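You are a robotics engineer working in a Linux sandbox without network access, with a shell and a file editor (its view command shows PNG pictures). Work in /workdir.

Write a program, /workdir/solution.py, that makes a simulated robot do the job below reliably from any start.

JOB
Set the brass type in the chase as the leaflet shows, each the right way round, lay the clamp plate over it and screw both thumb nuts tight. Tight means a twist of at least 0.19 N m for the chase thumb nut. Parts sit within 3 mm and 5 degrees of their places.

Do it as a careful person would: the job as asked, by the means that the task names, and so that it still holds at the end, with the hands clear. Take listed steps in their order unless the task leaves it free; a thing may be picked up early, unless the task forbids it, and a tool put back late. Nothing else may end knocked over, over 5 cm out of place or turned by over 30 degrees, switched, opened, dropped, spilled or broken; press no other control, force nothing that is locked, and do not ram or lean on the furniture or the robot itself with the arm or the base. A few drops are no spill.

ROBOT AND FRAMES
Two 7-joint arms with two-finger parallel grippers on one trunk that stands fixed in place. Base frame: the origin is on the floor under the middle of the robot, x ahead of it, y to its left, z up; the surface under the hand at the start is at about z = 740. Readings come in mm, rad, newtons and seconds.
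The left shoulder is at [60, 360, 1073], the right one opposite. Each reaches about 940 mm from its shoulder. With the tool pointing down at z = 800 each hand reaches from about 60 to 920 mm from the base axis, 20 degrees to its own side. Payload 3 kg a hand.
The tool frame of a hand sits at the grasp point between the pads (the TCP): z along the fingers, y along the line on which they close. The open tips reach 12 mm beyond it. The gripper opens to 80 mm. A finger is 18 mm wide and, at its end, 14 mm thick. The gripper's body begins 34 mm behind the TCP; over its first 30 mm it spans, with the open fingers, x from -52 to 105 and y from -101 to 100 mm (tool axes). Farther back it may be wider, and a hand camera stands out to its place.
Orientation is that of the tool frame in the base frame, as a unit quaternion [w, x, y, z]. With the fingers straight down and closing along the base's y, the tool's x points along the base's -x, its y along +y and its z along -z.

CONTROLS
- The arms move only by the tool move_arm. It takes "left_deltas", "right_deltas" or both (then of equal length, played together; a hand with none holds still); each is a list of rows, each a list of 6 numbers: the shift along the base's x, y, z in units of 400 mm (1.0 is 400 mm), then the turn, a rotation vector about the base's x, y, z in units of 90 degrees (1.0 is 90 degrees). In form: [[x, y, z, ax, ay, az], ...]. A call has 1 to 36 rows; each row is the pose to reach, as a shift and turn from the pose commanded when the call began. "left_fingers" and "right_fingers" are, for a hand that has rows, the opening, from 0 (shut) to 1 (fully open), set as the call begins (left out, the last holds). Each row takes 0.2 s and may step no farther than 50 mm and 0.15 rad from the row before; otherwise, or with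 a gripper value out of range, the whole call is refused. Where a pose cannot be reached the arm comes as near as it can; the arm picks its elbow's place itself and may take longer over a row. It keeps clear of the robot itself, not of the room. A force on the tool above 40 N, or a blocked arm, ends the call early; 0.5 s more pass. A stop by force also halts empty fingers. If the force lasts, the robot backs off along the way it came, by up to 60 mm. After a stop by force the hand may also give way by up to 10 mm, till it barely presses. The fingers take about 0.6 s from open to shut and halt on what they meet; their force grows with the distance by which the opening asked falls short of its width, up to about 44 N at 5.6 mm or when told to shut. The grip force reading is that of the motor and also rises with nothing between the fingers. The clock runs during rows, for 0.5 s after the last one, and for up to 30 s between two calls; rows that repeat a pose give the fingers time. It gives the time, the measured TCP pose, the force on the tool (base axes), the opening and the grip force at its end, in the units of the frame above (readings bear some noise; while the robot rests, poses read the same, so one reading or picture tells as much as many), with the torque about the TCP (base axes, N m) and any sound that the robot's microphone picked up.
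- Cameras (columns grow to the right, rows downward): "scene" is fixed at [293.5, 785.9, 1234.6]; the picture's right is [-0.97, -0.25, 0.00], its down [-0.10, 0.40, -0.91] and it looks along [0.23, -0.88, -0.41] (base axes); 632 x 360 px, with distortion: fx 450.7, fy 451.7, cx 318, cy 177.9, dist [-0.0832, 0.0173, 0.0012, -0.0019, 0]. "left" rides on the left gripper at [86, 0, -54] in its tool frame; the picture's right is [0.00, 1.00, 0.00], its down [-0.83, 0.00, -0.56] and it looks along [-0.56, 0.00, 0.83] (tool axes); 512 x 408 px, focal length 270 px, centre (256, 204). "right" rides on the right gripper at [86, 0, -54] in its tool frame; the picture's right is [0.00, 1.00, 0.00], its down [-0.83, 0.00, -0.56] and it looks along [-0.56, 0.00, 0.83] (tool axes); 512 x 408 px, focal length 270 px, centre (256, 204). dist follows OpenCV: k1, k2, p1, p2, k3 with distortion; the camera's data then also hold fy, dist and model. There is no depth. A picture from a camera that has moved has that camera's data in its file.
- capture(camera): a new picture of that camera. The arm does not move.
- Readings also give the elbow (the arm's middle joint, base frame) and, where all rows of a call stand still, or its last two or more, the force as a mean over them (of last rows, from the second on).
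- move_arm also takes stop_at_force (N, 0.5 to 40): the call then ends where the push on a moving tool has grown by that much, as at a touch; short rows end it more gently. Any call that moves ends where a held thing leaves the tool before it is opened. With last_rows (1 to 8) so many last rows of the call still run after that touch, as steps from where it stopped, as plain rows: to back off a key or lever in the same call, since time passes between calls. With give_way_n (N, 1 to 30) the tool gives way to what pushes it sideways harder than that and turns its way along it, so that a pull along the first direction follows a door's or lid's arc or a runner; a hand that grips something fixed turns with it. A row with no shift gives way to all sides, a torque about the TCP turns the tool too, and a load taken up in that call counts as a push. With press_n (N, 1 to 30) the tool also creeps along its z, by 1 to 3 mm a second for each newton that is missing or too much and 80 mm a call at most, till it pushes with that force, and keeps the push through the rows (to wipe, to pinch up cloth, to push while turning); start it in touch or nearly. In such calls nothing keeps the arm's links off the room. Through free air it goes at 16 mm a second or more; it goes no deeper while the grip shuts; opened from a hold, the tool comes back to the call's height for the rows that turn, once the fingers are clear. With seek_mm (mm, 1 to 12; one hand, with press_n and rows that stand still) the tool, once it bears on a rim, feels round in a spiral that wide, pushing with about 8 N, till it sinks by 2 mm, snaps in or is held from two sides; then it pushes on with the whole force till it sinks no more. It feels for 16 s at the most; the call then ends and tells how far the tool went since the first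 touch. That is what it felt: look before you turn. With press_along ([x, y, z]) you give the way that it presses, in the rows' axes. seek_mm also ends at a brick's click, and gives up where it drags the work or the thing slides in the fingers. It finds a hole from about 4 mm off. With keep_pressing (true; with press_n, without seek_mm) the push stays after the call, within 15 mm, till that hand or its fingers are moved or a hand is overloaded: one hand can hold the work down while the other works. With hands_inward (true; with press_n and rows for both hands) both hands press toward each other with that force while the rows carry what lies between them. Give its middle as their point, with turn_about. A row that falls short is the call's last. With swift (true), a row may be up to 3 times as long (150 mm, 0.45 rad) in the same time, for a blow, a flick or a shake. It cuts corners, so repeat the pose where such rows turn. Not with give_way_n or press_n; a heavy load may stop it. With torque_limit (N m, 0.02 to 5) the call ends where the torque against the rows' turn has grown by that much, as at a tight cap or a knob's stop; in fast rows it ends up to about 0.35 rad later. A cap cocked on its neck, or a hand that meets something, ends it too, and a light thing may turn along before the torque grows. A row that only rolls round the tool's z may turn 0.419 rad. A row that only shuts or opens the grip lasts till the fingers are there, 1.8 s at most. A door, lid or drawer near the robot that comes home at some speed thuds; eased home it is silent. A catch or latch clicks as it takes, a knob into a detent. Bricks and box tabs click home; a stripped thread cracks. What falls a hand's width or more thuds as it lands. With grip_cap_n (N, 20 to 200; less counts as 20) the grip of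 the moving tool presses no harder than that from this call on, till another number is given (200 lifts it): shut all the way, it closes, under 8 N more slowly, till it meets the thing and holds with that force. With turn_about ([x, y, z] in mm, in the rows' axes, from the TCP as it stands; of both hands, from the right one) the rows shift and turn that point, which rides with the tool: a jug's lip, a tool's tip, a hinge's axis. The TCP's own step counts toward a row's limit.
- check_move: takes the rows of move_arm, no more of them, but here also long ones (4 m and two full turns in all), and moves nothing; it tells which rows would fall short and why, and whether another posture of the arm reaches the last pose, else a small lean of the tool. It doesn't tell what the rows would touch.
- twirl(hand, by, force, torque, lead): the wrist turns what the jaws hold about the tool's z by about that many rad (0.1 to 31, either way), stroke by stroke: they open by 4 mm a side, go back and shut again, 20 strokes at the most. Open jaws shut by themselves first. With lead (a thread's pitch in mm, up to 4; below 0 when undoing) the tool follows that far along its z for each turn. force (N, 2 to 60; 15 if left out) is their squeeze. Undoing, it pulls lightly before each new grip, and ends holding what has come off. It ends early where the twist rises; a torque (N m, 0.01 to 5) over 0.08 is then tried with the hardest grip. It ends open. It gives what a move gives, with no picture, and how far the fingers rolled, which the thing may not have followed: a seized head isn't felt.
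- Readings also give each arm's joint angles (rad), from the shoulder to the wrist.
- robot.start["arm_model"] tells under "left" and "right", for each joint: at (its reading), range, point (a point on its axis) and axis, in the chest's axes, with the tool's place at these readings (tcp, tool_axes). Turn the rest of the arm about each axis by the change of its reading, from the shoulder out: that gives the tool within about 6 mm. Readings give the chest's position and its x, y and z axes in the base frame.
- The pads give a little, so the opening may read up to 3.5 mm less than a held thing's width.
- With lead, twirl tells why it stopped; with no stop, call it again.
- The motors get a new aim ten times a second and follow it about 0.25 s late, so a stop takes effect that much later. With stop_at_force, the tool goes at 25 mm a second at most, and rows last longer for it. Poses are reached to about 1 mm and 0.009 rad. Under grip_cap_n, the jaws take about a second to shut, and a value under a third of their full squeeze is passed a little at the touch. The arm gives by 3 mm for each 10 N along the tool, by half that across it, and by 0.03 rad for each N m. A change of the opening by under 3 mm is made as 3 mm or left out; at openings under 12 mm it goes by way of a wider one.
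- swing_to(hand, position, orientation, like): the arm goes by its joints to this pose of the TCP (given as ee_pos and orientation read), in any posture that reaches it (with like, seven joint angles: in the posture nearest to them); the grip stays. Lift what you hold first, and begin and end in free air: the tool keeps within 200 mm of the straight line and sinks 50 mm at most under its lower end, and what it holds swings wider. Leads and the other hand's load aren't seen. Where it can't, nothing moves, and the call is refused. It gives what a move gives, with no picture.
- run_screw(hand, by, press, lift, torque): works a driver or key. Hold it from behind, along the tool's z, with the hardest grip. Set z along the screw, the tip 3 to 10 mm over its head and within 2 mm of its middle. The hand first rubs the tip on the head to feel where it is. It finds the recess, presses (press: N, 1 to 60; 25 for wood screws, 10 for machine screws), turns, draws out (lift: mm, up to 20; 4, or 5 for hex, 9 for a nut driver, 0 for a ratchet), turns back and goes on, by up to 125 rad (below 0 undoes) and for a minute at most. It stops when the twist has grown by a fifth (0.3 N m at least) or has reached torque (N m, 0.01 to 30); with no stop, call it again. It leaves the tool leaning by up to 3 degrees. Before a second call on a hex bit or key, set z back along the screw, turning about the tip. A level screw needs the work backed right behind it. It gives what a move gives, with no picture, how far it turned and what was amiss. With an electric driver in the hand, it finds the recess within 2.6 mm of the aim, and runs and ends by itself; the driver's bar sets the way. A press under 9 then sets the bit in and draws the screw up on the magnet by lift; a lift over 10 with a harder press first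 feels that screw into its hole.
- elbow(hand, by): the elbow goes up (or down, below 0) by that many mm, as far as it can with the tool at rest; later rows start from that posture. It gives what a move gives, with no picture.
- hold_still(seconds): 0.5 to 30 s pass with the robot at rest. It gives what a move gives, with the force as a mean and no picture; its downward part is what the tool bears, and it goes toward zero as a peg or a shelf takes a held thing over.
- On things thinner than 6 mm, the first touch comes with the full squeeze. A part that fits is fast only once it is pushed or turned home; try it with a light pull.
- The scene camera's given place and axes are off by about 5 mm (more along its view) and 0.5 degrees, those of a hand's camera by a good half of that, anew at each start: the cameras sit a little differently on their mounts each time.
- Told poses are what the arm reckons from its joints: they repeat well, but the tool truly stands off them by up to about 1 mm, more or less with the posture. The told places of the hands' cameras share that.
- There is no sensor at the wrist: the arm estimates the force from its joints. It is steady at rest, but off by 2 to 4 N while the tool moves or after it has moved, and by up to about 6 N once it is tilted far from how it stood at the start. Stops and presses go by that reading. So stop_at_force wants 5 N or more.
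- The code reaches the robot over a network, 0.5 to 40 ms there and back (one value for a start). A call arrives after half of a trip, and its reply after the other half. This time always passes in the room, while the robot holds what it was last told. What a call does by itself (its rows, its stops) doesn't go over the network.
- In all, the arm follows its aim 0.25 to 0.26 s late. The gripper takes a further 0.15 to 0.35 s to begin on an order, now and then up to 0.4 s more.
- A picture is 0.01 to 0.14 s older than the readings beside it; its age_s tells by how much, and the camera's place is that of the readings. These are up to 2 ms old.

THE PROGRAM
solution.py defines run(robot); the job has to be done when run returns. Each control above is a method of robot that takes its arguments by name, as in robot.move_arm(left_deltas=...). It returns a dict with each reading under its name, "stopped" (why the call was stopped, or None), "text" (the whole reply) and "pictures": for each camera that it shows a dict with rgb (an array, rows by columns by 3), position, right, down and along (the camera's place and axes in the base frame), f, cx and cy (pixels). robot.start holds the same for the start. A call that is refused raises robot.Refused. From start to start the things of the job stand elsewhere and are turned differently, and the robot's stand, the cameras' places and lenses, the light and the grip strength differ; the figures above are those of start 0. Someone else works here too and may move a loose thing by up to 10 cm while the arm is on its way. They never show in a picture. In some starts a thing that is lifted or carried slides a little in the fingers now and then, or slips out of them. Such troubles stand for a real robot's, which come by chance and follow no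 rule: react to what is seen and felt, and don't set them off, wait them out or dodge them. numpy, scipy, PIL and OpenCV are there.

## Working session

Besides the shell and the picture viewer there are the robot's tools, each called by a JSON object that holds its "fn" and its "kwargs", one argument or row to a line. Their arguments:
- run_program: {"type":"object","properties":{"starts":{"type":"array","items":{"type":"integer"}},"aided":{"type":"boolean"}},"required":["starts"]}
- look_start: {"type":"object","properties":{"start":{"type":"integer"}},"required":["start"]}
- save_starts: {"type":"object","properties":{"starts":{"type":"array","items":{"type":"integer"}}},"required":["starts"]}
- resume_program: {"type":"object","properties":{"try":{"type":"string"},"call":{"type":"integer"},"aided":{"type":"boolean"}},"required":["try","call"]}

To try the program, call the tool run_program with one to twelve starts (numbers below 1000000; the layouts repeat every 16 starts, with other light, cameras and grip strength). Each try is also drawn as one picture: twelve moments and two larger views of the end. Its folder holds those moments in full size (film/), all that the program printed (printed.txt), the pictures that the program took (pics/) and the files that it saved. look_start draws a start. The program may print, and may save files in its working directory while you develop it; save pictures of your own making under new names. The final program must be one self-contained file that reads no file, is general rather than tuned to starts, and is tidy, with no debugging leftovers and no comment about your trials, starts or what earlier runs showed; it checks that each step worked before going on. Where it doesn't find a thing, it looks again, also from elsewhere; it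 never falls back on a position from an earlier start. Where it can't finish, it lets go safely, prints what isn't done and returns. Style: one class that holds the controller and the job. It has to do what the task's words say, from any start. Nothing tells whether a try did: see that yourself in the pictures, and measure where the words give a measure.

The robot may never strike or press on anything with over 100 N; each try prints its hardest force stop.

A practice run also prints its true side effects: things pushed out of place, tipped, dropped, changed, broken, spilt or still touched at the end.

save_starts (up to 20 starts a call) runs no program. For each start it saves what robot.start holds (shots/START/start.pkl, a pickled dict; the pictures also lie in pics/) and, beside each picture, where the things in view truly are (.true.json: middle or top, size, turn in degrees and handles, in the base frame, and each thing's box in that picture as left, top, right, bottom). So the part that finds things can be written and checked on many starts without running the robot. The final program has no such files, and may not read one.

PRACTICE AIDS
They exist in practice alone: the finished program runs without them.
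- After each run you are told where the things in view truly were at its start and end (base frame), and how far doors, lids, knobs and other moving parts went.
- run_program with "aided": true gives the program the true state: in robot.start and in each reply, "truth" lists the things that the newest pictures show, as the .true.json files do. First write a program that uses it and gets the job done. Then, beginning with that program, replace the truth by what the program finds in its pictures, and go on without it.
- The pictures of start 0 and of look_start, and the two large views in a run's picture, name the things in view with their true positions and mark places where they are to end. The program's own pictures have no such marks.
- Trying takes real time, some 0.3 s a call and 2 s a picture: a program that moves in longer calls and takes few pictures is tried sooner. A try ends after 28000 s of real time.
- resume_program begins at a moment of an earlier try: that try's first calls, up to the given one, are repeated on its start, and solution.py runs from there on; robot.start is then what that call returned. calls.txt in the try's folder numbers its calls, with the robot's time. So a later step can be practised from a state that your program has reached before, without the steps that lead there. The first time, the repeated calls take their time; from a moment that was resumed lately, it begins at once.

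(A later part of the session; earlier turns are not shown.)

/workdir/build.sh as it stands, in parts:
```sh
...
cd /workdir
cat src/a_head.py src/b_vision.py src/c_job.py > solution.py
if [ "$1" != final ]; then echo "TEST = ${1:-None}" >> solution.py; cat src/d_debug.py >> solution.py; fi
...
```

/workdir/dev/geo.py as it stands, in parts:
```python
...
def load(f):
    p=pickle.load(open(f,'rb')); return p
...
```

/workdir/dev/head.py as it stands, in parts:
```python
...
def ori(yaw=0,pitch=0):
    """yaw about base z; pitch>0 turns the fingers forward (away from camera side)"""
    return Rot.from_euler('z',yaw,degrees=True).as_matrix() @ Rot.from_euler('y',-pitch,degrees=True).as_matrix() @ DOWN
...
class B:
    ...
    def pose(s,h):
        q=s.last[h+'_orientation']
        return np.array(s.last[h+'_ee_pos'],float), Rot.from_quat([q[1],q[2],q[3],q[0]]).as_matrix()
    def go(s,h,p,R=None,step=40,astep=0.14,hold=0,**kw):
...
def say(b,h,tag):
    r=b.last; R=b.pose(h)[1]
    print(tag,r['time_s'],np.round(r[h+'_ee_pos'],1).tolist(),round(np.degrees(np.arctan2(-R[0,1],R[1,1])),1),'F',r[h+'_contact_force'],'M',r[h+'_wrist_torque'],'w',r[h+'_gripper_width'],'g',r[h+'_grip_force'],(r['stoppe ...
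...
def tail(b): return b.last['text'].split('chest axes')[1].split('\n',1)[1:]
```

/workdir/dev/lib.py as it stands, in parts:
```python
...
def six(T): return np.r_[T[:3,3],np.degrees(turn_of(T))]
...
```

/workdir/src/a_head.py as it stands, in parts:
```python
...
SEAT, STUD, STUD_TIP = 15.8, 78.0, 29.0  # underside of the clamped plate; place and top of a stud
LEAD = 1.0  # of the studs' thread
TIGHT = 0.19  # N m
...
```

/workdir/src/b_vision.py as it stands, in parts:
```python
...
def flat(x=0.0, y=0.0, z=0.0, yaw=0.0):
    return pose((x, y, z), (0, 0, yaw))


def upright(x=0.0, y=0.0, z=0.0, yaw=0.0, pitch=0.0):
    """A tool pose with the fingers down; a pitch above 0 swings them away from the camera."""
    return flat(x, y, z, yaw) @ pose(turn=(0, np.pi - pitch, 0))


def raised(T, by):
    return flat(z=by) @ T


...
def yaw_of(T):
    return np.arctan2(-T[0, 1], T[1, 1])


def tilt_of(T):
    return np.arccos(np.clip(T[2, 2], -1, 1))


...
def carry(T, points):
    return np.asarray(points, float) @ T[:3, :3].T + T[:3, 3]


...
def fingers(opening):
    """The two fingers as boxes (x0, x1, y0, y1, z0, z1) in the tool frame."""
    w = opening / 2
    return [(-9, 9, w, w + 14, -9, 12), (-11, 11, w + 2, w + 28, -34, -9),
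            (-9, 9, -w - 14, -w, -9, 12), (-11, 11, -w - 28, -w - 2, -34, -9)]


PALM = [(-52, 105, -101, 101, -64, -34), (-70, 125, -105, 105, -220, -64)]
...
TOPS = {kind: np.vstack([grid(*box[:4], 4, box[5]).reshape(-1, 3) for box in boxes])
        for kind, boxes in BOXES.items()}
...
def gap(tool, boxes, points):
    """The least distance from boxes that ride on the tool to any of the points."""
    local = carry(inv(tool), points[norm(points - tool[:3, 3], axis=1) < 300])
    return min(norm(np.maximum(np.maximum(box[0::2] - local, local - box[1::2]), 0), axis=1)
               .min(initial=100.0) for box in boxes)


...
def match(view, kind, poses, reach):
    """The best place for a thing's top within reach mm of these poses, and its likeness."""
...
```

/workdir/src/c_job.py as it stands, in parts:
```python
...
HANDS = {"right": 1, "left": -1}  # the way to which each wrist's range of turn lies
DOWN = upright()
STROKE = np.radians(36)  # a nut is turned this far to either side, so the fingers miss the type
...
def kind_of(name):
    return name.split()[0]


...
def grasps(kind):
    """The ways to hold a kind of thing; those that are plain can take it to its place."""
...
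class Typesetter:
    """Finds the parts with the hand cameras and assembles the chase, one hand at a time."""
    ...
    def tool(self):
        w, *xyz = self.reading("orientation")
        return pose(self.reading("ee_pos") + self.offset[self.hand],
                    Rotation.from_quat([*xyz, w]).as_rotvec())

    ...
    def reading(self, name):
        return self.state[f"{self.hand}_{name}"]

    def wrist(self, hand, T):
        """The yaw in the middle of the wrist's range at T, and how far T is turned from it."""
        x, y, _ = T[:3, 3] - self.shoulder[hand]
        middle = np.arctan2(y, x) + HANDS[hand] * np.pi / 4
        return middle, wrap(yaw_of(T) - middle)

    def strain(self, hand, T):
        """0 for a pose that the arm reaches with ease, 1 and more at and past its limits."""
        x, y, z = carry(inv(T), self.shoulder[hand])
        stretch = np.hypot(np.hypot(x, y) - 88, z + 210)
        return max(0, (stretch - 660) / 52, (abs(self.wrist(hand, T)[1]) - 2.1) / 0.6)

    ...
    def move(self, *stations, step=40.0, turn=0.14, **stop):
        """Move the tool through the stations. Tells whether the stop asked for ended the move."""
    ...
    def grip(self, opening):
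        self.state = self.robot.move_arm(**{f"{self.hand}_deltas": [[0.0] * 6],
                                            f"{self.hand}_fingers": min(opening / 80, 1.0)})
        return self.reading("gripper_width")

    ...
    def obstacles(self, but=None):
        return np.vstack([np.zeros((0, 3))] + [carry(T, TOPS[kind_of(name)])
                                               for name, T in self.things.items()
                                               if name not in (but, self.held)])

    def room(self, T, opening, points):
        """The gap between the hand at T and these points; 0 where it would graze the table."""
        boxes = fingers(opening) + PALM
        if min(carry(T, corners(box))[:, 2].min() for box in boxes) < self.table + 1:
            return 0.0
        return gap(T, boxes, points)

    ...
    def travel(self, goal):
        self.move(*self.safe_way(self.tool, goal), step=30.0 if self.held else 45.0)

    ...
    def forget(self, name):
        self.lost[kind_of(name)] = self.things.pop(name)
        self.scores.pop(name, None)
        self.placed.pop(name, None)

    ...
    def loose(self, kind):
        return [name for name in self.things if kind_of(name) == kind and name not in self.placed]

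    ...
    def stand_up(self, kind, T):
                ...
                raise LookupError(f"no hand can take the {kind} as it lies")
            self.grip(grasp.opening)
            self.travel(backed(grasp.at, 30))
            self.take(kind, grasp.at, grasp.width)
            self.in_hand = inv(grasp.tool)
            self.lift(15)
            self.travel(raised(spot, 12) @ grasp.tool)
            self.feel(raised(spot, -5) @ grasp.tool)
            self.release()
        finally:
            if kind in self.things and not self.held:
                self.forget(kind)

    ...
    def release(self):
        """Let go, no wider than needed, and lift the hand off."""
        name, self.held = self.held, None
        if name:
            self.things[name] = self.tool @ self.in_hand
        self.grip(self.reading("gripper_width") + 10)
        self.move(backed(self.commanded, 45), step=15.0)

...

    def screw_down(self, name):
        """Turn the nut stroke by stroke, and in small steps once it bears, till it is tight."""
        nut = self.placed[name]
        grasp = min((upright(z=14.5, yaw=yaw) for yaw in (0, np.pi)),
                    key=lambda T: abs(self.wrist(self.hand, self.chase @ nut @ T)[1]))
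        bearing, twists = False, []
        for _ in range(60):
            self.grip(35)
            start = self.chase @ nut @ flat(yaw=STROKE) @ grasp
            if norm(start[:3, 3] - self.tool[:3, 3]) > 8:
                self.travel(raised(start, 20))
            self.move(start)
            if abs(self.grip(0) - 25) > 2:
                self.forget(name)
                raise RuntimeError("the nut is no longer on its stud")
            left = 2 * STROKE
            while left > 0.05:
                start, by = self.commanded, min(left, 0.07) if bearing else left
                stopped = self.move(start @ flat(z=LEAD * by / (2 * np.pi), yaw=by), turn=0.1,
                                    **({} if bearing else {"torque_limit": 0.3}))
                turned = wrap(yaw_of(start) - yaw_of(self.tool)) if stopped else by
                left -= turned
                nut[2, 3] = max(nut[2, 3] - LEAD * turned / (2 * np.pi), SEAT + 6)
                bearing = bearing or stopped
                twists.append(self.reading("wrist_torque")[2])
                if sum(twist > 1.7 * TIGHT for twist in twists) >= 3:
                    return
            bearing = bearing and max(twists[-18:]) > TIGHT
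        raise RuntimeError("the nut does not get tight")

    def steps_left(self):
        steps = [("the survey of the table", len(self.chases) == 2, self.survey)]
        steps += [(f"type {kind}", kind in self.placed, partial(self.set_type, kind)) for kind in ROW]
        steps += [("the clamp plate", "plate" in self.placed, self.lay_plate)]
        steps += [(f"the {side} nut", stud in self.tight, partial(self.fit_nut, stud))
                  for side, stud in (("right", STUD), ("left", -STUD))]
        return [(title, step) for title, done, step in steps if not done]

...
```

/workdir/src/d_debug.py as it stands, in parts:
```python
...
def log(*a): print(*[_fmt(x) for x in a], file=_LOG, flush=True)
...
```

```bash
cd /workdir && grep -n "left the tool" runs/017_start5/log.txt | cut -c1-150; awk '/fit_nut/{c++} c>=2' runs/017_start5/log.txt | grep -v " turn " | cut -c1-330 | head -24; grep -n -B12 -m1 "fell short" runs/017_start5/log.txt | cut -c1-300
```

```text
[777 c509 right] fit_nut -78.00
[777 c509 right] start_nut -78.00
   !! start_nut RuntimeError('no hand can take the nut')
   !! fit_nut RuntimeError('no hand can take the nut')
[777 c509 right] let_go
[777 c509 right] release
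[780 c511 right] review
[780 c511 right] fit_nut -78.00
[780 c511 right] start_nut -78.00
   !! start_nut RuntimeError('no hand can take the nut')
   !! fit_nut RuntimeError('no hand can take the nut')
[780 c511 right] let_go
[780 c511 right] release
[783 c513 right] review
[783 c513 right] fit_nut -78.00
[783 c513 right] start_nut -78.00
   !! start_nut RuntimeError('no hand can take the nut')
   !! fit_nut RuntimeError('no hand can take the nut')
[783 c513 right] let_go
[783 c513 right] release
[785 c515 right] review
[785 c515 right] fit_nut -78.00
[785 c515 right] start_nut -78.00
   !! start_nut RuntimeError('no hand can take the nut')
487-   !! start_nut RuntimeError('no hand can take the nut')
488-   !! fit_nut RuntimeError('no hand can take the nut')
489-[797 c523 right] let_go
490-[797 c523 right] release
491-[799 c525 right] review
492-[799 c525 right] fit_nut -78.00
493-[799 c525 right] start_nut -78.00
494-   !! start_nut RuntimeError('no hand can take the nut')
495-   !! fit_nut RuntimeError('no hand can take the nut')
496-[799 c525 right] let_go
497-[799 c525 right] release
498-   c527 move_arm None () (right hand out of reach, approached as far as the arm can: row 1 (row 1: the arm is stretched; short by 12.0 mm and 0.0 rad))
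499:   !! release RuntimeError('the right arm fell short')
```

```bash
cd /workdir && for r in 017_start0 017_start5 016_start1; do echo == $r; python3 - $r <<'E'
import sys,re
out=[];last=0
for l in open(f'runs/{sys.argv[1]}/log.txt'):
    if 'screw_down' in l: out.append('\n\nSCREW')
    m=re.match(r'\s+c(\d+) turn \((.*?)\) \((.*?)\) (\S+) (\S+)',l)
    if m:
        n=int(m[1])
        if n-last>1: out.append('\n  z%s w%s:'%(m[2].split()[2],m[5]))
        out.append(m[4]); last=n
    if 'torque grew' in l: out.append('*')
t=' '.join(out)
print(re.sub(r'\n  z\S+ w\S+ (\S+) (?=\n)',r' [\1]',t))
E
done; python3 - <<'E'
import pickle
p=pickle.load(open('/workdir/runs/017_start0/v075.pkl','rb'))
for t in p['truth']:
    if 'nut' in t['name'] or 'chase' in t['name']: print(t)
print(p['reply']['text'])
E
```

```text
== 017_start0


SCREW  [0.06] [0.19] [0.28] [0.19] [0.22] [-0.01] [0.38] [0.15] [0.18] [0.08] [0.20] [0.24] [0.19] [0.17] [0.16] [0.05]
  z779.00 w24.50: 0.33 * 
  z779.00 w24.80: 0.13 0.21 0.35 

SCREW  [0.32] [0.12] [0.20]
  z781.30 w24.80: 0.00 * 
  z781.60 w24.50: 0.12 0.18 0.20 0.14 0.16 0.09 0.13 0.20 0.26 0.27 0.11 0.32 -0.02 
  z781.90 w24.80: 0.25 0.11 0.07 0.17 -0.01 0.16 0.12 0.15 0.24 0.11 0.14 0.23 0.26 0.19 0.34 0.14 0.29 0.18 
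  z781.60 w24.80: 0.10 0.14 0.30 0.02 0.10 0.17 0.07 0.05 -0.03 0.21 0.09 0.16 0.31 0.22 0.09 0.24 0.04 0.01 
  z781.20 w24.50: 0.21 0.19 0.21 0.24 0.09 0.23 0.19 0.09 0.00 0.03 0.15 0.23 0.12 0.26 0.17 0.09 0.26 0.29 
  z781.00 w24.80: 0.09 0.26 -0.02 0.28 0.18 0.13 0.21 0.05 0.08 -0.02 0.10 0.21 -0.04 0.18 -0.04 0.15 0.03 0.08 
  z781.30 w24.50: 0.25 0.17 0.18 0.12 0.04 0.39 -0.08 0.06 0.18 0.29 0.15 0.02 0.09 0.09 0.08 0.06 0.07 0.08 
  z781.00 w24.80: 0.13 0.13 0.15 0.07 0.39 

SCREW  [0.22]
  z777.10 w24.80: 0.23 * 
  z777.80 w24.50: 0.12 0.30 0.12 0.26 0.12 0.07 0.32 0.11 0.01 0.19 0.27 0.26 0.06 0.19 0.08 0.28 
  z776.80 w24.50: 0.38 -0.02 0.14 0.24 0.18 0.07 0.02 0.22 0.06 0.11 0.16 0.14 0.16 0.31 0.29 0.08 0.11 0.07 
  z777.10 w24.80: 0.09 -0.09 0.14 0.00 0.36 0.05 0.05 0.19 0.08 0.13 0.23 -0.01 0.22 -0.09 0.21 0.03 -0.08 0.03 
  z777.10 w24.50: 0.06 0.11 0.17 0.11 0.22 0.09 0.25 0.04 0.06 0.16 0.02 0.07 0.03 0.26 0.19 0.40
== 017_start5


SCREW  [-0.02] [-0.01] [-0.08] [0.05] [0.06] [0.00] [-0.12] [0.02] [-0.06] [0.04] [-0.05] [-0.06] [-0.07] [-0.06] [-0.14] [-0.03] [-0.03] [-0.08] [-0.06] [-0.17] [-0.09] [0.06] [0.00] [-0.09] [-0.09] [0.00] [-0.13] [0.01]
  z777.90 w24.70: -0.03 * 
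  z777.20 w24.70: -0.25 0.25 0.17 0.14 0.06 0.07 -0.17 -0.10 -0.12 0.28 0.20 0.20 
  z777.60 w24.80: 0.10 0.24 0.00 0.20 -0.08 -0.16 0.11 0.01 0.17 0.17 0.05 -0.03 -0.08 -0.15 0.13 0.19 0.04 0.38 
  z778.50 w24.70: 0.11 0.10 0.06 0.18 0.02 0.04 -0.05 -0.09 0.13 0.34 0.00 0.04 0.06 -0.07 -0.17 0.14 0.29 0.00 
  z778.50 w24.70: 0.02 0.08 0.07 0.18 0.17 -0.03 -0.10 0.06 0.11 0.27 0.14 0.16 -0.10 0.11 0.05 -0.01 0.14 0.03 
  z778.60 w24.70: 0.01 0.23 0.07 0.28 0.12 -0.10 0.02 -0.20 0.11 0.31 0.15 0.04 -0.05 -0.22 -0.07 -0.02 0.07 0.13 
  z779.00 w24.70: -0.20 0.12 0.10 0.18 0.07 -0.16 -0.08 -0.06 0.12 0.18 -0.08 0.03 -0.04 0.16 -0.13 -0.03 0.16 0.13 * 
  z779.00 w24.70: -0.03 0.00 -0.13 0.18 -0.03 -0.24 0.00 0.06 0.13 0.17 0.08 0.01 0.02 -0.18 0.02 0.25 -0.04 
  z777.50 w24.80: 0.01 0.08 0.12 0.11 0.07 0.08 0.03 -0.05 -0.03 0.07 0.27 0.01 0.20 -0.17 0.05 -0.04 -0.19 0.22 
  z777.70 w24.80: -0.01 -0.09 0.13 -0.04 0.14 -0.01 -0.01 0.07 -0.04 0.07 0.13 0.16 -0.08 -0.22 -0.01 -0.10 0.05 0.03 * 
  z777.40 w24.70: -0.02 0.40
== 016_start1


SCREW  [0.06] [0.05] [0.12] [0.23] [0.16] [0.07] [0.01] [0.01] [0.14] [0.05] [-0.06] [0.08] [0.10] [-0.05] [0.19] [0.04] [0.19] [0.09] [0.08] [0.02] [0.05] [0.03] [0.01] [-0.05] [0.07] [-0.02] [0.11] [0.02]
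  z778.90 w24.40: 0.15 * 
  z779.50 w24.20: -0.22 0.55 0.30 0.09 0.20 0.07 -0.02 -0.08 -0.11 
  z778.40 w24.70: 0.33 0.07 0.17 0.32 0.41 

SCREW  [-0.22] [-0.05] [-0.15] [-0.06] [0.00] [-0.08] [-0.04] [0.16] [-0.10] [0.00] [-0.01] [-0.11] [-0.04] [-0.07] [-0.03] [-0.27] [-0.04] [-0.15]
  z778.90 w24.70: -0.20 * 
  z778.60 w24.70: -0.07 -0.12 0.01 -0.16 0.00 -0.06 -0.29 -0.27 -0.24 -0.19 -0.08 -0.01  [-0.18] [-0.05] [-0.05] [-0.07] [-0.17] [-0.09] [-0.13] [0.00]
  z779.00 w24.20: 0.15 * 
  z779.30 w24.20: -0.39 0.11 0.19 -0.05 0.32 -0.03 0.17 0.09 0.02 0.03 0.13 0.22 0.24 0.20 
  z776.50 w24.40: 0.25 0.11 0.07 0.25 -0.16 -0.15 0.27 0.30 0.19 0.11 0.23 0.07 0.13 0.12 0.26 0.09 0.24 0.31 
  z776.90 w24.40: 0.15 0.30 0.22 0.07 -0.06 0.08 -0.17 0.05 0.36 -0.01 0.05 0.06 0.06 -0.07 -0.08 0.22 0.31 0.31 
  z776.90 w24.40: 0.15 0.27 0.13 0.13 0.05 0.10 0.06 -0.05 0.08 0.18 0.04 0.17 -0.09 0.00 -0.18 0.01 0.08 0.64 
  z777.20 w24.40: -0.08 0.09 0.37
{'name': 'chase thumb nut', 'centre': [641.0, -127.0, 770.0], 'size': [26.0, 26.0, 11.0], 'yaw': -71.0, 'tilt': 0, 'foot_top_z': [764.0, 775.0]}
{'name': 'chase thumb nut', 'centre': [640.0, 29.0, 770.0], 'size': [26.0, 26.0, 11.0], 'yaw': 107.0, 'tilt': 0, 'foot_top_z': [765.0, 776.0]}
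{'name': 'type chase', 'centre': [641.0, -49.0, 754.0], 'size': [220.0, 90.0, 29.0], 'yaw': -90.0, 'tilt': 0, 'foot_top_z': [740.0, 769.0]}
time_s: 867.3
left_ee_pos: [399.9, 430.6, 999.8]
left_orientation: [0.001, -0.001, 1.0, 0.0]
left_contact_force: [2.0, 0.1, 2.0]
left_mean force: [1.8, 0.33, 1.97]
left_wrist_torque: [0.16, 0.12, -0.24]
left_gripper_width: 31.6
left_grip_force: 0.0
left_joint angles: [-0.059, -0.541, -0.154, 2.794, -0.101, 0.883, -0.124]
left_elbow: [-33.0, 367.0, 1385.9]
right_ee_pos: [639.9, 30.6, 822.1]
right_orientation: [-0.003, -0.517, 0.856, -0.003]
right_contact_force: [-0.6, -1.2, -0.1]
right_mean force: [-0.33, -1.33, -0.02]
right_wrist_torque: [0.14, -0.22, 0.15]
right_gripper_width: 34.3
right_grip_force: 0.1
right_joint angles: [0.414, 0.794, 0.215, 1.566, -0.218, 0.813, -0.367]
right_elbow: [311.1, -230.9, 1237.0]
right joints allow a turn about the tool's z of: [2.967, -3.665]
chest position: [-0.1, 0.2, 1073.0]
chest axes: [[1.0, 0.0, 0.0], [0.0, 1.0, 0.0], [0.0, 0.0, 1.0]]
```

```bash
cd /workdir && grep -l twirl runs/*/solution.py; for r in $(grep -l twirl runs/*/solution.py); do d=$(dirname $r); echo == $d; grep -n -A3 twirl $r | head -20; grep -i -B1 -A2 "twirl\|rolled" $d/printed.txt | cut -c1-300 | head -20; done
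```

```text
runs/009_start1/solution.py
runs/010_start1/solution.py
runs/011_start1/solution.py
runs/012_start1/solution.py
== runs/009_start1
64:        b.last=robot.twirl(hand=h,by=by); say(b,h,f'tw{by}'); print(b.last['text'].split('\n')[0][:300]); b.cmd[h]=b.pose(h)
65-    print(b.last['text']); print(list(b.last))
chest axes: [[1.0, 0.0, 0.0], [0.0, 1.0, 0.0], [0.0, 0.0, 1.0]]
fingers rolled: -4.992
strokes: 3
['stopped', 'text', 'time_s', 'left_ee_pos', 'left_orientation', 'left_contact_force', 'left_mean force', 'left_wrist_torque', 'left_gripper_width', 'left_grip_force', 'left_joint angles', 'left_elbow', 'right_ee_pos', 'right_orientation', 'right_contact_force', 'right_mean force', 'right_wrist_torq
== runs/010_start1
67:        b.last=robot.twirl(hand=h,by=1.22,lead=1.0,torque=.25); say(b,h,f'tw{i}'); b.cmd[h]=b.pose(h)
68-        print(b.last['text'].split('chest axes')[1][55:]); tr(b,h,'nut'); b.snap(h,f'{k}_8tw{i}')
69-        b.go(h,b.cmd[h][0],ori(125),astep=.4,hold=1); say(b,h,'back')
tw0 240.5 [590.1, 21.8, 781.3] 58.7 F [0.3, 0.3, -2.4] M [-0.05, -0.02, -0.02] w 39.0 g 0.1 
ingers rolled: 1.222
strokes: 3
    [590.0, 22.0, 773.0] 97.0 0 [768.0, 779.0] {}
--
tw1 249.7 [589.1, 21.6, 781.6] 54.9 F [-1.5, 0.8, 1.4] M [-0.09, -0.25, -0.04] w 39.3 g 0.1 
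ingers rolled: 1.222
strokes: 2
    [590.0, 22.0, 773.0] 26.0 0 [768.0, 779.0] {}
--
tw2 258.7 [589.6, 21.6, 781.4] 55.2 F [-1.6, 0.2, -2.0] M [-0.02, -0.2, 0.1] w 39.0 g 0.0 
ingers rolled: 1.222
strokes: 2
    [590.0, 22.0, 773.0] -44.0 0 [767.0, 778.0] {}
--
tw3 268.0 [589.5, 21.5, 781.1] 55.3 F [-0.4, 1.7, -0.7] M [-0.23, -0.09, 0.1] w 39.0 g 0.0 
ingers rolled: 1.222
strokes: 2
    [590.0, 22.0, 773.0] -113.0 0 [767.0, 778.0] {}
== runs/011_start1
53:        b.last=robot.twirl(hand=h,by=1.3,lead=1.0,torque=.25); b.cmd[h]=b.pose(h)
54-        z-=b.last['fingers rolled']/6.283
55-        odd=b.last['stopped'] or len(tail(b)[0])>40 or abs(b.last['fingers rolled']-1.3)>.05
56-        if odd or i%8==0:
tw0 277.4 [589.6, 21.7, 781.1] 50.6 F [-0.3, -0.3, -2.4] M [-0.1, 0.06, 0.04] w 39.3 g 0.1 
None ['fingers rolled: 1.292\nstrokes: 2']
    [590.0, 22.0, 773.0] 172.0 0 [767.0, 778.0] {}
tw8 360.9 [590.1, 21.5, 780.3] 52.5 F [0.1, 0.4, -0.6] M [0.02, -0.01, 0.03] w 39.3 g 0.1 
None ['fingers rolled: 1.292\nstrokes: 2']
    [590.0, 22.0, 771.0] -65.0 0 [765.0, 776.0] {}
tw16 444.5 [589.7, 21.3, 777.4] 52.3 F [-1.2, -0.4, -1.3] M [-0.06, -0.14, 0.07] w 39.3 g 0.1 
None ['fingers rolled: 1.292\nstrokes: 2']
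    [590.0, 22.0, 769.0] 57.0 0 [764.0, 775.0] {}
tw24 528.1 [590.4, 22.1, 776.0] 52.7 F [0.3, 1.5, -0.3] M [-0.21, -0.04, -0.04] w 39.0 g 0.1 
None ['fingers rolled: 1.292\nstrokes: 2']
    [590.0, 22.0, 768.0] -179.0 0 [762.0, 773.0] {}
tw25 546.7 [590.3, 20.9, 776.4] 105.7 F [-0.3, -0.3, -0.2] M [0.01, -0.13, 0.01] w 39.8 g 0.1 the twist at the wrist rose to the torque asked fo
the twist at the wrist rose to the torque asked for ['fingers rolled: 0.838\nstrokes: 2\nstopped: the twist at the wrist rose to the torque asked for']
    [590.0, 22.0, 768.0] 153.0 0 [762.0, 773.0] {}
== runs/012_start1
53:        b.last=robot.twirl(hand=h,by=1.3,lead=1.0,torque=tq); b.cmd[h]=b.pose(h)
54-        say(b,h,f'tw{tq}'); print(b.last['stopped'],tail(b)); tr(b,h,'nut',1)
55-        b.go(h,[*q,z],ori(127),hold=1)
56-    b.go(h,[*q,z],fingers=0); say(b,h,'shut')
tw0.25 561.8 [589.7, 22.0, 776.4] 101.3 F [0.8, -0.8, -1.4] M [-0.03, 0.08, 0.23] w 39.8 g 0.0 the twist at the wrist rose to the torque asked fo
the twist at the wrist rose to the torque asked for ['fingers rolled: 0.367\nstrokes: 2\nstopped: the twist at the wrist rose to the torque asked for']
    [590.0, 22.0, 768.0] 151.0 0 [762.0, 773.0] {}
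tw0.25 572.3 [589.9, 21.6, 776.5] 52.8 F [-2.3, -2.1, -1.9] M [0.27, -0.26, -0.01] w 39.0 g 0.1 
None ['fingers rolled: 1.292\nstrokes: 2']
    [590.0, 22.0, 768.0] 151.0 0 [762.0, 773.0] {}
tw0.3 584.0 [590.5, 21.8, 775.6] 52.3 F [1.0, -0.2, 0.3] M [-0.02, 0.08, 0.1] w 39.0 g 0.0 
None ['fingers rolled: 1.292\nstrokes: 2']
    [591.0, 22.0, 768.0] 151.0 0 [762.0, 773.0] {}
tw0.35 595.1 [590.2, 21.8, 776.7] 52.6 F [0.4, -0.3, 0.0] M [-0.02, 0.04, 0.02] w 39.0 g 0.1 
None ['fingers rolled: 1.292\nstrokes: 2']
    [590.0, 22.0, 768.0] 150.0 0 [762.0, 773.0] {}
tw0.45 606.8 [590.3, 21.8, 776.0] 52.5 F [-1.0, -0.2, -1.1] M [0.02, -0.08, 0.06] w 39.0 g 0.0 
None ['fingers rolled: 1.292\nstrokes: 2']
    [590.0, 22.0, 768.0] 150.0 0 [762.0, 773.0] {}
tw0.6 617.4 [590.1, 21.8, 776.1] 52.5 F [-0.9, -1.3, -0.4] M [0.16, -0.11, -0.04] w 39.0 g 0.2 
None ['fingers rolled: 1.292\nstrokes: 2']
    [590.0, 22.0, 768.0] 150.0 0 [762.0, 773.0] {}
tw1.0 627.9 [590.1, 21.6, 775.7] 52.5 F [1.5, -0.6, -1.1] M [0.07, 0.04, 0.13] w 39.3 g 0.1 
None ['fingers rolled: 1.292\nstrokes: 2']
```

```bash
cd /workdir && sed -n 348,356p runs/017_start0/calls.txt; cp dev/head.py solution.py; cat >> solution.py <<'E'

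def nuts(b,h):
    return [(t['centre'],t['yaw']) for t in b.r.capture(camera=h)['truth'] if ('nut' in t['name'] and t['centre'][1]>0) or t['name']=='type chase']
def mean_torque(b,h,n=8):
    v=[]
    for _ in range(n):
        b.last=b.r.hold_still(seconds=0.5); v.append(b.last[h+'_wrist_torque'][2])
    return f'{np.mean(v):.2f}+-{np.std(v):.2f}'
def run(robot):
    b=B(robot); h='right'
    p,R=b.pose(h); y0=np.degrees(np.arctan2(-R[0,1],R[1,1])); say(b,h,'start')
    print('rest',mean_torque(b,h,12)); r=robot.hold_still(seconds=4); print(r['text'].split('chest')[0][-700:])
    b.go(h,p,fingers=35/80)
    z=p[2]
    def once(tq,force=60):
        nonlocal z
        b.go(h,[p[0],p[1],z],ori(y0+72),astep=.3,hold=1,fingers=35/80)
        t=b.last['time_s']
        b.last=robot.twirl(hand=h,by=1.256,lead=1.0,torque=tq,force=force); b.cmd[h]=b.pose(h)
        z-=b.last['fingers rolled']/6.283*(not b.last['stopped'])
        return b.last['stopped'],round(b.last['time_s']-t,1),b.last['fingers rolled'],b.last['strokes']
    for i in range(40):
        r=once(0.12)
        print(i,r,np.round(b.pose(h)[0],1),nuts(b,h) if r[0] or i%6==0 else '')
        if r[0] and i>26: break
    for tq in (.12,.16,.2,.2,.25,.25,.3,.3,.35,.4,.5,.7):
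        r=once(tq); z=max(z,776.8); print(tq,r,nuts(b,h),tail(b))
E
```

```text
348 539.6 s move_arm
349 540.9 s move_arm
350 543.7 s move_arm
351 545.0 s move_arm
352 546.3 s move_arm
353 547.3 s move_arm
354 550.0 s move_arm
355 551.1 s move_arm
356 555.1 s move_arm
```

{"fn": "resume_program", "kwargs": {
  "try": "017_start0",
  "call": 352,
  "aided": true
}}

```text
start 0: the program ran to its end; ended at 992 s after 114 calls; force stops 0; side effects: none; picture: runs/018_start0/film.png
truly, at the start (base frame, mm): sprig die middle [535.0, -47.0, 752.0], turned 94.0 degrees; letter t type middle [629.0, 252.0, 752.0], turned -142.0 degrees; letter e type middle [452.0, -150.0, 752.0], turned -65.0 degrees; letter a type middle [556.0, 36.0, 752.0], turned -107.0 degrees; tea character type middle [731.0, 218.0, 752.0], turned 114.0 degrees; clamp plate middle [760.0, -10.0, 761.0], turned -90.0 degrees; chase thumb nut middle [746.0, -208.0, 745.0], turned 60.0 degrees; chase thumb nut middle [749.0, -289.0, 745.0], turned 138.0 degrees; letter n type middle [600.0, -230.0, 752.0], turned -94.0 degrees; letter s type middle [600.0, 130.0, 752.0], turned -76.0 degrees; type chase middle [640.0, -50.0, 754.0], turned -90.0 degrees; leaflet middle [930.0, -171.0, 873.0], turned -95.0 degrees
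truly, at the end (base frame, mm): letter t type middle [641.0, -69.0, 762.0], turned -90.0 degrees; letter e type middle [641.0, -51.0, 762.0], turned -90.0 degrees; letter a type middle [641.0, -31.0, 762.0], turned -90.0 degrees; tea character type middle [641.0, -9.0, 762.0], turned -90.0 degrees; clamp plate middle [641.0, -50.0, 759.0], turned -89.0 degrees; chase thumb nut middle [640.0, 28.0, 768.0], turned -120.0 degrees; type chase middle [641.0, -50.0, 754.0], turned -90.0 degrees; letter s type middle [600.0, 130.0, 752.0], turned -76.0 degrees; leaflet middle [930.0, -171.0, 873.0], turned -95.0 degrees
s: 2\nstopped: the twist at the wrist rose to the torque asked for']
0.16 ('the twist at the wrist rose to the torque asked for', 12.6, 0.017, 2) [([640.0, 28.0, 768.0], -101.0), ([641.0, -50.0, 754.0], -90.0)] ['fingers rolled: 0.017\nstrokes: 2\nstopped: the twist at the wrist rose to the torque asked for']
0.2 ('the twist at the wrist rose to the torque asked for', 12.5, 0.035, 2) [([640.0, 28.0, 768.0], -100.0), ([641.0, -50.0, 754.0], -90.0)] ['fingers rolled: 0.035\nstrokes: 2\nstopped: the twist at the wrist rose to the torque asked for']
0.2 ('the twist at the wrist rose to the torque asked for', 12.5, 0.035, 2) [([640.0, 28.0, 768.0], -100.0), ([641.0, -50.0, 754.0], -90.0)] ['fingers rolled: 0.035\nstrokes: 2\nstopped: the twist at the wrist rose to the torque asked for']
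0.25 ('the twist at the wrist rose to the torque asked for', 12.8, 0.035, 2) [([640.0, 28.0, 768.0], -105.0), ([641.0, -50.0, 754.0], -90.0)] ['fingers rolled: 0.035\nstrokes: 2\nstopped: the twist at the wrist rose to the torque asked for']
0.25 ('the twist at the wrist rose to the torque asked for', 12.7, 0.017, 2) [([640.0, 28.0, 768.0], -104.0), ([641.0, -50.0, 754.0], -90.0)] ['fingers rolled: 0.017\nstrokes: 2\nstopped: the twist at the wrist rose to the torque asked for']
0.3 ('the twist at the wrist rose to the torque asked for', 12.8, 0.017, 2) [([640.0, 28.0, 768.0], -107.0), ([641.0, -50.0, 754.0], -90.0)] ['fingers rolled: 0.017\nstrokes: 2\nstopped: the twist at the wrist rose to the torque asked for']
0.3 ('the twist at the wrist rose to the torque asked for', 12.9, 0.035, 2) [([640.0, 28.0, 768.0], -108.0), ([641.0, -50.0, 754.0], -90.0)] ['fingers rolled: 0.035\nstrokes: 2\nstopped: the twist at the wrist rose to the torque asked for']
0.35 ('the twist at the wrist rose to the torque asked for', 13.0, 0.017, 2) [([640.0, 28.0, 768.0], -112.0), ([641.0, -50.0, 754.0], -90.0)] ['fingers rolled: 0.017\nstrokes: 2\nstopped: the twist at the wrist rose to the torque asked for']
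0.4 ('the twist at the wrist rose to the torque asked for', 13.5, 0.035, 2) [([640.0, 28.0, 768.0], -115.0), ([641.0, -50.0, 754.0], -90.0)] ['fingers rolled: 0.035\nstrokes: 2\nstopped: the twist at the wrist rose to the torque asked for']
0.5 (None, 8.4, 1.257, 2) [([640.0, 28.0, 768.0], -119.0), ([641.0, -50.0, 754.0], -90.0)] ['fingers rolled: 1.257\nstrokes: 2']
0.7 (None, 8.4, 1.257, 2) [([640.0, 28.0, 768.0], -120.0), ([641.0, -50.0, 754.0], -90.0)] ['fingers rolled: 1.257\nstrokes: 2']
```

```bash
cd /workdir && cut -c1-200 runs/018_start0/printed.txt | head -62
```

```text
start 546.3 [640.4, 28.1, 785.3] 55.1 F [1.2, 0.6, -3.0] M [0.02, 0.23, -0.13] w 24.1 g 44.0 
rest -0.12+-0.01

left_ee_pos: [399.8, 430.6, 999.6]
left_orientation: [0.001, -0.001, 1.0, 0.0]
left_contact_force: [1.5, 0.1, 1.0]
left_mean force: [1.49, 0.03, 0.99]
left_wrist_torque: [0.11, 0.27, 0.0]
left_gripper_width: 31.6
left_grip_force: 0.1
left_joint angles: [-0.059, -0.541, -0.154, 2.794, -0.103, 0.883, -0.124]
left_elbow: [-33.0, 367.0, 1386.0]
right_ee_pos: [640.4, 28.1, 785.3]
right_orientation: [0.001, -0.463, 0.886, 0.003]
right_contact_force: [1.0, 0.4, -3.0]
right_mean force: [0.98, 0.42, -3.05]
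right_wrist_torque: [0.05, 0.2, -0.1]
right_gripper_width: 24.1
right_grip_force: 43.8
right_joint angles: [0.433, 0.855, 0.183, 1.559, -0.195, 0.744, -0.265]
right_elbow: [318.8, -224.0, 1219.2]

0 (None, 7.1, 1.257, 2) [640.6  28.4 785.6] [([641.0, 28.0, 773.0], 119.0), ([641.0, -50.0, 754.0], -90.0)]
1 (None, 7.2, 1.257, 2) [640.   28.1 785.1] 
2 (None, 7.1, 1.257, 2) [640.3  28.2 784.4] 
3 (None, 7.1, 1.257, 2) [640.1  28.2 784.7] 
4 (None, 7.2, 1.257, 2) [640.2  28.  784.4] 
5 (None, 7.1, 1.257, 2) [640.5  28.2 784. ] 
6 (None, 7.1, 1.257, 2) [640.1  27.7 783.9] [([641.0, 28.0, 772.0], 47.0), ([641.0, -50.0, 754.0], -90.0)]
7 (None, 7.1, 1.257, 2) [640.7  28.8 784. ] 
8 (None, 7.2, 1.257, 2) [640.1  28.  783.6] 
9 (None, 7.2, 1.257, 2) [640.3  28.3 783.3] 
10 (None, 7.4, 1.257, 2) [639.8  27.6 782.8] 
11 (None, 7.5, 1.257, 2) [640.4  28.2 783.4] 
12 (None, 7.1, 1.257, 2) [640.5  28.6 782.5] [([641.0, 28.0, 771.0], -24.0), ([641.0, -50.0, 754.0], -90.0)]
13 (None, 7.1, 1.257, 2) [640.1  27.8 782.5] 
14 (None, 7.1, 1.257, 2) [640.5  28.5 781.9] 
15 (None, 7.1, 1.257, 2) [639.8  27.6 783.1] 
16 (None, 7.2, 1.257, 2) [640.9  28.8 781.7] 
17 (None, 7.1, 1.257, 2) [640.3  28.3 781.8] 
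18 (None, 7.1, 1.257, 2) [640.8  28.8 781.5] [([641.0, 28.0, 770.0], -96.0), ([641.0, -50.0, 754.0], -90.0)]
19 (None, 7.1, 1.257, 2) [640.3  28.2 781.6] 
20 (None, 7.2, 1.257, 2) [640.1  27.9 780.2] 
21 (None, 7.1, 1.257, 2) [640.5  28.2 781.7] 
22 (None, 7.4, 1.257, 2) [640.4  28.5 780.7] 
23 (None, 7.1, 1.257, 2) [640.1  28.1 780.5] 
24 (None, 7.4, 1.257, 2) [639.9  27.6 780.3] [([640.0, 28.0, 768.0], -169.0), ([641.0, -50.0, 754.0], -90.0)]
25 (None, 7.4, 1.257, 2) [640.5  28.3 780.2] 
26 (None, 7.2, 1.257, 2) [640.1  28.1 780. ] 
27 (None, 7.1, 1.257, 2) [639.9  27.8 780.2] 
28 ('the twist at the wrist rose to the torque asked for', 15.3, 1.065, 3) [640.4  28.  779.4] [([640.0, 28.0, 768.0], -100.0), ([641.0, -50.0, 754.0], -90.0)]
0.12 ('the twist at the wrist rose to the torque asked for', 12.6, 0.035, 2) [([640.0, 28.0, 768.0], -100.0), ([641.0, -50.0, 754.0], -90.0)] ['fingers rolled: 0.035\nstrokes: 2\nstopped: the twist at
0.16 ('the twist at the wrist rose to the torque asked for', 12.6, 0.017, 2) [([640.0, 28.0, 768.0], -101.0), ([641.0, -50.0, 754.0], -90.0)] ['fingers rolled: 0.017\nstrokes: 2\nstopped: the twist at
0.2 ('the twist at the wrist rose to the torque asked for', 12.5, 0.035, 2) [([640.0, 28.0, 768.0], -100.0), ([641.0, -50.0, 754.0], -90.0)] ['fingers rolled: 0.035\nstrokes: 2\nstopped: the twist at 
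0.2 ('the twist at the wrist rose to the torque asked for', 12.5, 0.035, 2) [([640.0, 28.0, 768.0], -100.0), ([641.0, -50.0, 754.0], -90.0)] ['fingers rolled: 0.035\nstrokes: 2\nstopped: the twist at 
0.25 ('the twist at the wrist rose to the torque asked for', 12.8, 0.035, 2) [([640.0, 28.0, 768.0], -105.0), ([641.0, -50.0, 754.0], -90.0)] ['fingers rolled: 0.035\nstrokes: 2\nstopped: the twist at
0.25 ('the twist at the wrist rose to the torque asked for', 12.7, 0.017, 2) [([640.0, 28.0, 768.0], -104.0), ([641.0, -50.0, 754.0], -90.0)] ['fingers rolled: 0.017\nstrokes: 2\nstopped: the twist at
0.3 ('the twist at the wrist rose to the torque asked for', 12.8, 0.017, 2) [([640.0, 28.0, 768.0], -107.0), ([641.0, -50.0, 754.0], -90.0)] ['fingers rolled: 0.017\nstrokes: 2\nstopped: the twist at 
0.3 ('the twist at the wrist rose to the torque asked for', 12.9, 0.035, 2) [([640.0, 28.0, 768.0], -108.0), ([641.0, -50.0, 754.0], -90.0)] ['fingers rolled: 0.035\nstrokes: 2\nstopped: the twist at 
0.35 ('the twist at the wrist rose to the torque asked for', 13.0, 0.017, 2) [([640.0, 28.0, 768.0], -112.0), ([641.0, -50.0, 754.0], -90.0)] ['fingers rolled: 0.017\nstrokes: 2\nstopped: the twist at
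0.4 ('the twist at the wrist rose to the torque asked for', 13.5, 0.035, 2) [([640.0, 28.0, 768.0], -115.0), ([641.0, -50.0, 754.0], -90.0)] ['fingers rolled: 0.035\nstrokes: 2\nstopped: the twist at 
0.5 (None, 8.4, 1.257, 2) [([640.0, 28.0, 768.0], -119.0), ([641.0, -50.0, 754.0], -90.0)] ['fingers rolled: 1.257\nstrokes: 2']
```

```bash
cd /workdir && python3 - <<'E'
p='src/c_job.py'; s=open(p).read()
def rep(a,b,n=1):
    global s
    assert s.count(a)==n,(s.count(a),a)
    s=s.replace(a,b)
def between(a,b,new):
    global s
    i=s.index(a); j=s.index(b,i); s=s[:i]+new+s[j:]
between('''    def screw_down(self''','''    def steps_left''','''    def screw_down(self, name):
        """Turn the nut stroke by stroke, till the twist is well over what counts as tight."""
        nut = self.placed[name]
        grasp = min((upright(z=14.5, yaw=yaw) for yaw in (0, np.pi)),
                    key=lambda T: abs(self.wrist(self.hand, self.chase @ nut @ T)[1]))
        self.grip(39)
        for stroke in range(42):
            start = self.chase @ nut @ flat(yaw=STROKE) @ grasp
            if norm(start[:3, 3] - self.tool[:3, 3]) > 8:
                self.travel(raised(start, 20))
            self.move(start)
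            # Past the length of the thread, it is the fingers that slip: ask less of them.
            self.state = self.robot.twirl(hand=self.hand, by=2 * STROKE, lead=LEAD, force=60,
                                          torque=TIGHT * (1.55 if stroke < 36 else 1.2))
            self.lag = np.eye(4)
            if self.reading("gripper_width") < 28:
                self.forget(name)
                raise RuntimeError("the nut is no longer on its stud")
            if "rose to the torque" in (self.state["stopped"] or ""):
                return
            nut[2, 3] = max(nut[2, 3] - LEAD * STROKE / np.pi, SEAT + 6)
        raise RuntimeError("the nut does not get tight")

''')
rep('''        self.release()
        if name:
            self.forget(name)
''','''        if name or self.tool[2, 3] < self.table + 70:
            self.release()
        if name:
            self.forget(name)
''')
open(p,'w').write(s)
E
cat > dev/job.py <<'E'
exec(open('/workdir/dev/lib.py').read()); exec(open('/workdir/src/c_job.py').read())
def job_from(f):
    p=pickle.load(open(f,'rb'))
    j=Typesetter(SimpleNamespace(start=p['reply'])); j.hand=p['hand']; j.things=p['things']; j.placed=p['placed']; j.chases={h:p['chase'] for h in HANDS}; j.held=p['held']; j.in_hand=p['in_hand']
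    return j
E
cat > dev/f5.py <<'E'
exec(open('dev/job.py').read())
j=job_from(sorted(glob.glob('runs/017_start5/v*.pkl'))[-1])
for n,T in j.things.items(): print(n,six(T))
name=[n for n in j.loose('nut') if j.things[n][0,3]>800][0]
pts=j.obstacles(but=name); R=[]
for h,g in product(HANDS,grasps('nut')):
    T=j.things[name]@g.spin@g.tool
    if g.opening==33: R.append((j.strain(h,T),j.room(T,g.opening,pts),h,np.degrees(yaw_of(T)),np.degrees(tilt_of(T@DOWN)),T[:3,2],{n:round(gap(T,fingers(33)+PALM,carry(j.things[n],TOPS[kind_of(n)]))) for n in ('leaflet','rest')}))
for r in sorted(R,key=lambda r:r[0]):
    if r[0]<1.5 and (r[1]>0 or r[0]<.3): print(f'{r[0]:.2f} {r[1]:.1f}',r[2],round(r[3]),round(r[4]),*r[5:])
E
python3 dev/f5.py | head -60
```

```text
chase [689.83 100.35 740.57  -0.    -0.   -89.94]
leaflet [967.58 -72.47 740.63  -0.    -0.   -80.29]
nut 1 [690.77  22.5  769.56  -0.     0.   -89.93]
sprig [691.08  59.81 751.84  -0.     0.   -90.07]
N [651.02 -79.58 741.72   0.     0.   -93.52]
nut 2 [867.67  20.58 740.57   0.     0.     0.  ]
S [649.96 280.17 740.57  -0.     0.   -76.61]
A [690.1  118.87 750.66  -0.    -0.   -89.84]
T [690.09  82.45 750.3    0.    -0.   -89.53]
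tea [690.01 141.43 750.23  -0.     0.   -90.03]
plate [689.73 100.07 756.85  -0.06   0.03 -90.43]
rest [809.35 140.76 740.57   0.     0.    90.  ]
E [689.57  99.25 750.54  -0.    -0.   -89.74]
1.00 1.3 left 160 31 [ 0.48 -0.18 -0.86] {'leaflet': 15, 'rest': 1}
1.00 1.3 left 160 31 [ 0.48 -0.18 -0.86] {'leaflet': 15, 'rest': 1}
1.06 1.3 left 140 31 [ 0.39 -0.33 -0.86] {'leaflet': 5, 'rest': 1}
1.06 1.3 left 140 31 [ 0.39 -0.33 -0.86] {'leaflet': 5, 'rest': 1}
1.11 2.1 left 180 31 [ 0.52 -0.   -0.86] {'leaflet': 37, 'rest': 2}
1.11 2.1 left 180 31 [ 0.52 -0.   -0.86] {'leaflet': 37, 'rest': 2}
1.19 11.4 right -140 37 [ 0.46  0.39 -0.8 ] {'leaflet': 25, 'rest': 15}
1.19 11.4 right -140 37 [ 0.46  0.39 -0.8 ] {'leaflet': 25, 'rest': 15}
1.21 4.2 left 160 25 [ 0.4  -0.14 -0.91] {'leaflet': 4, 'rest': 8}
1.21 4.2 left 160 25 [ 0.4  -0.14 -0.91] {'leaflet': 4, 'rest': 8}
1.31 7.6 left 180 25 [ 0.42 -0.   -0.91] {'leaflet': 25, 'rest': 8}
1.31 7.6 left 180 25 [ 0.42 -0.   -0.91] {'leaflet': 25, 'rest': 8}
1.31 1.4 right -160 31 [ 0.48  0.18 -0.86] {'leaflet': 36, 'rest': 1}
1.31 1.4 right -160 31 [ 0.48  0.18 -0.86] {'leaflet': 36, 'rest': 1}
1.35 14.7 right -140 31 [ 0.39  0.33 -0.86] {'leaflet': 15, 'rest': 17}
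1.35 14.7 right -140 31 [ 0.39  0.33 -0.86] {'leaflet': 15, 'rest': 17}
1.40 1.4 left -160 31 [ 0.48  0.18 -0.86] {'leaflet': 36, 'rest': 1}
1.40 1.4 left -160 31 [ 0.48  0.18 -0.86] {'leaflet': 36, 'rest': 1}
1.44 2.1 right 180 31 [ 0.52 -0.   -0.86] {'leaflet': 37, 'rest': 2}
1.44 2.1 right 180 31 [ 0.52 -0.   -0.86] {'leaflet': 37, 'rest': 2}
1.44 12.3 right -120 37 [ 0.3   0.52 -0.8 ] {'leaflet': 13, 'rest': 28}
1.44 12.3 right -120 37 [ 0.3   0.52 -0.8 ] {'leaflet': 13, 'rest': 28}
```

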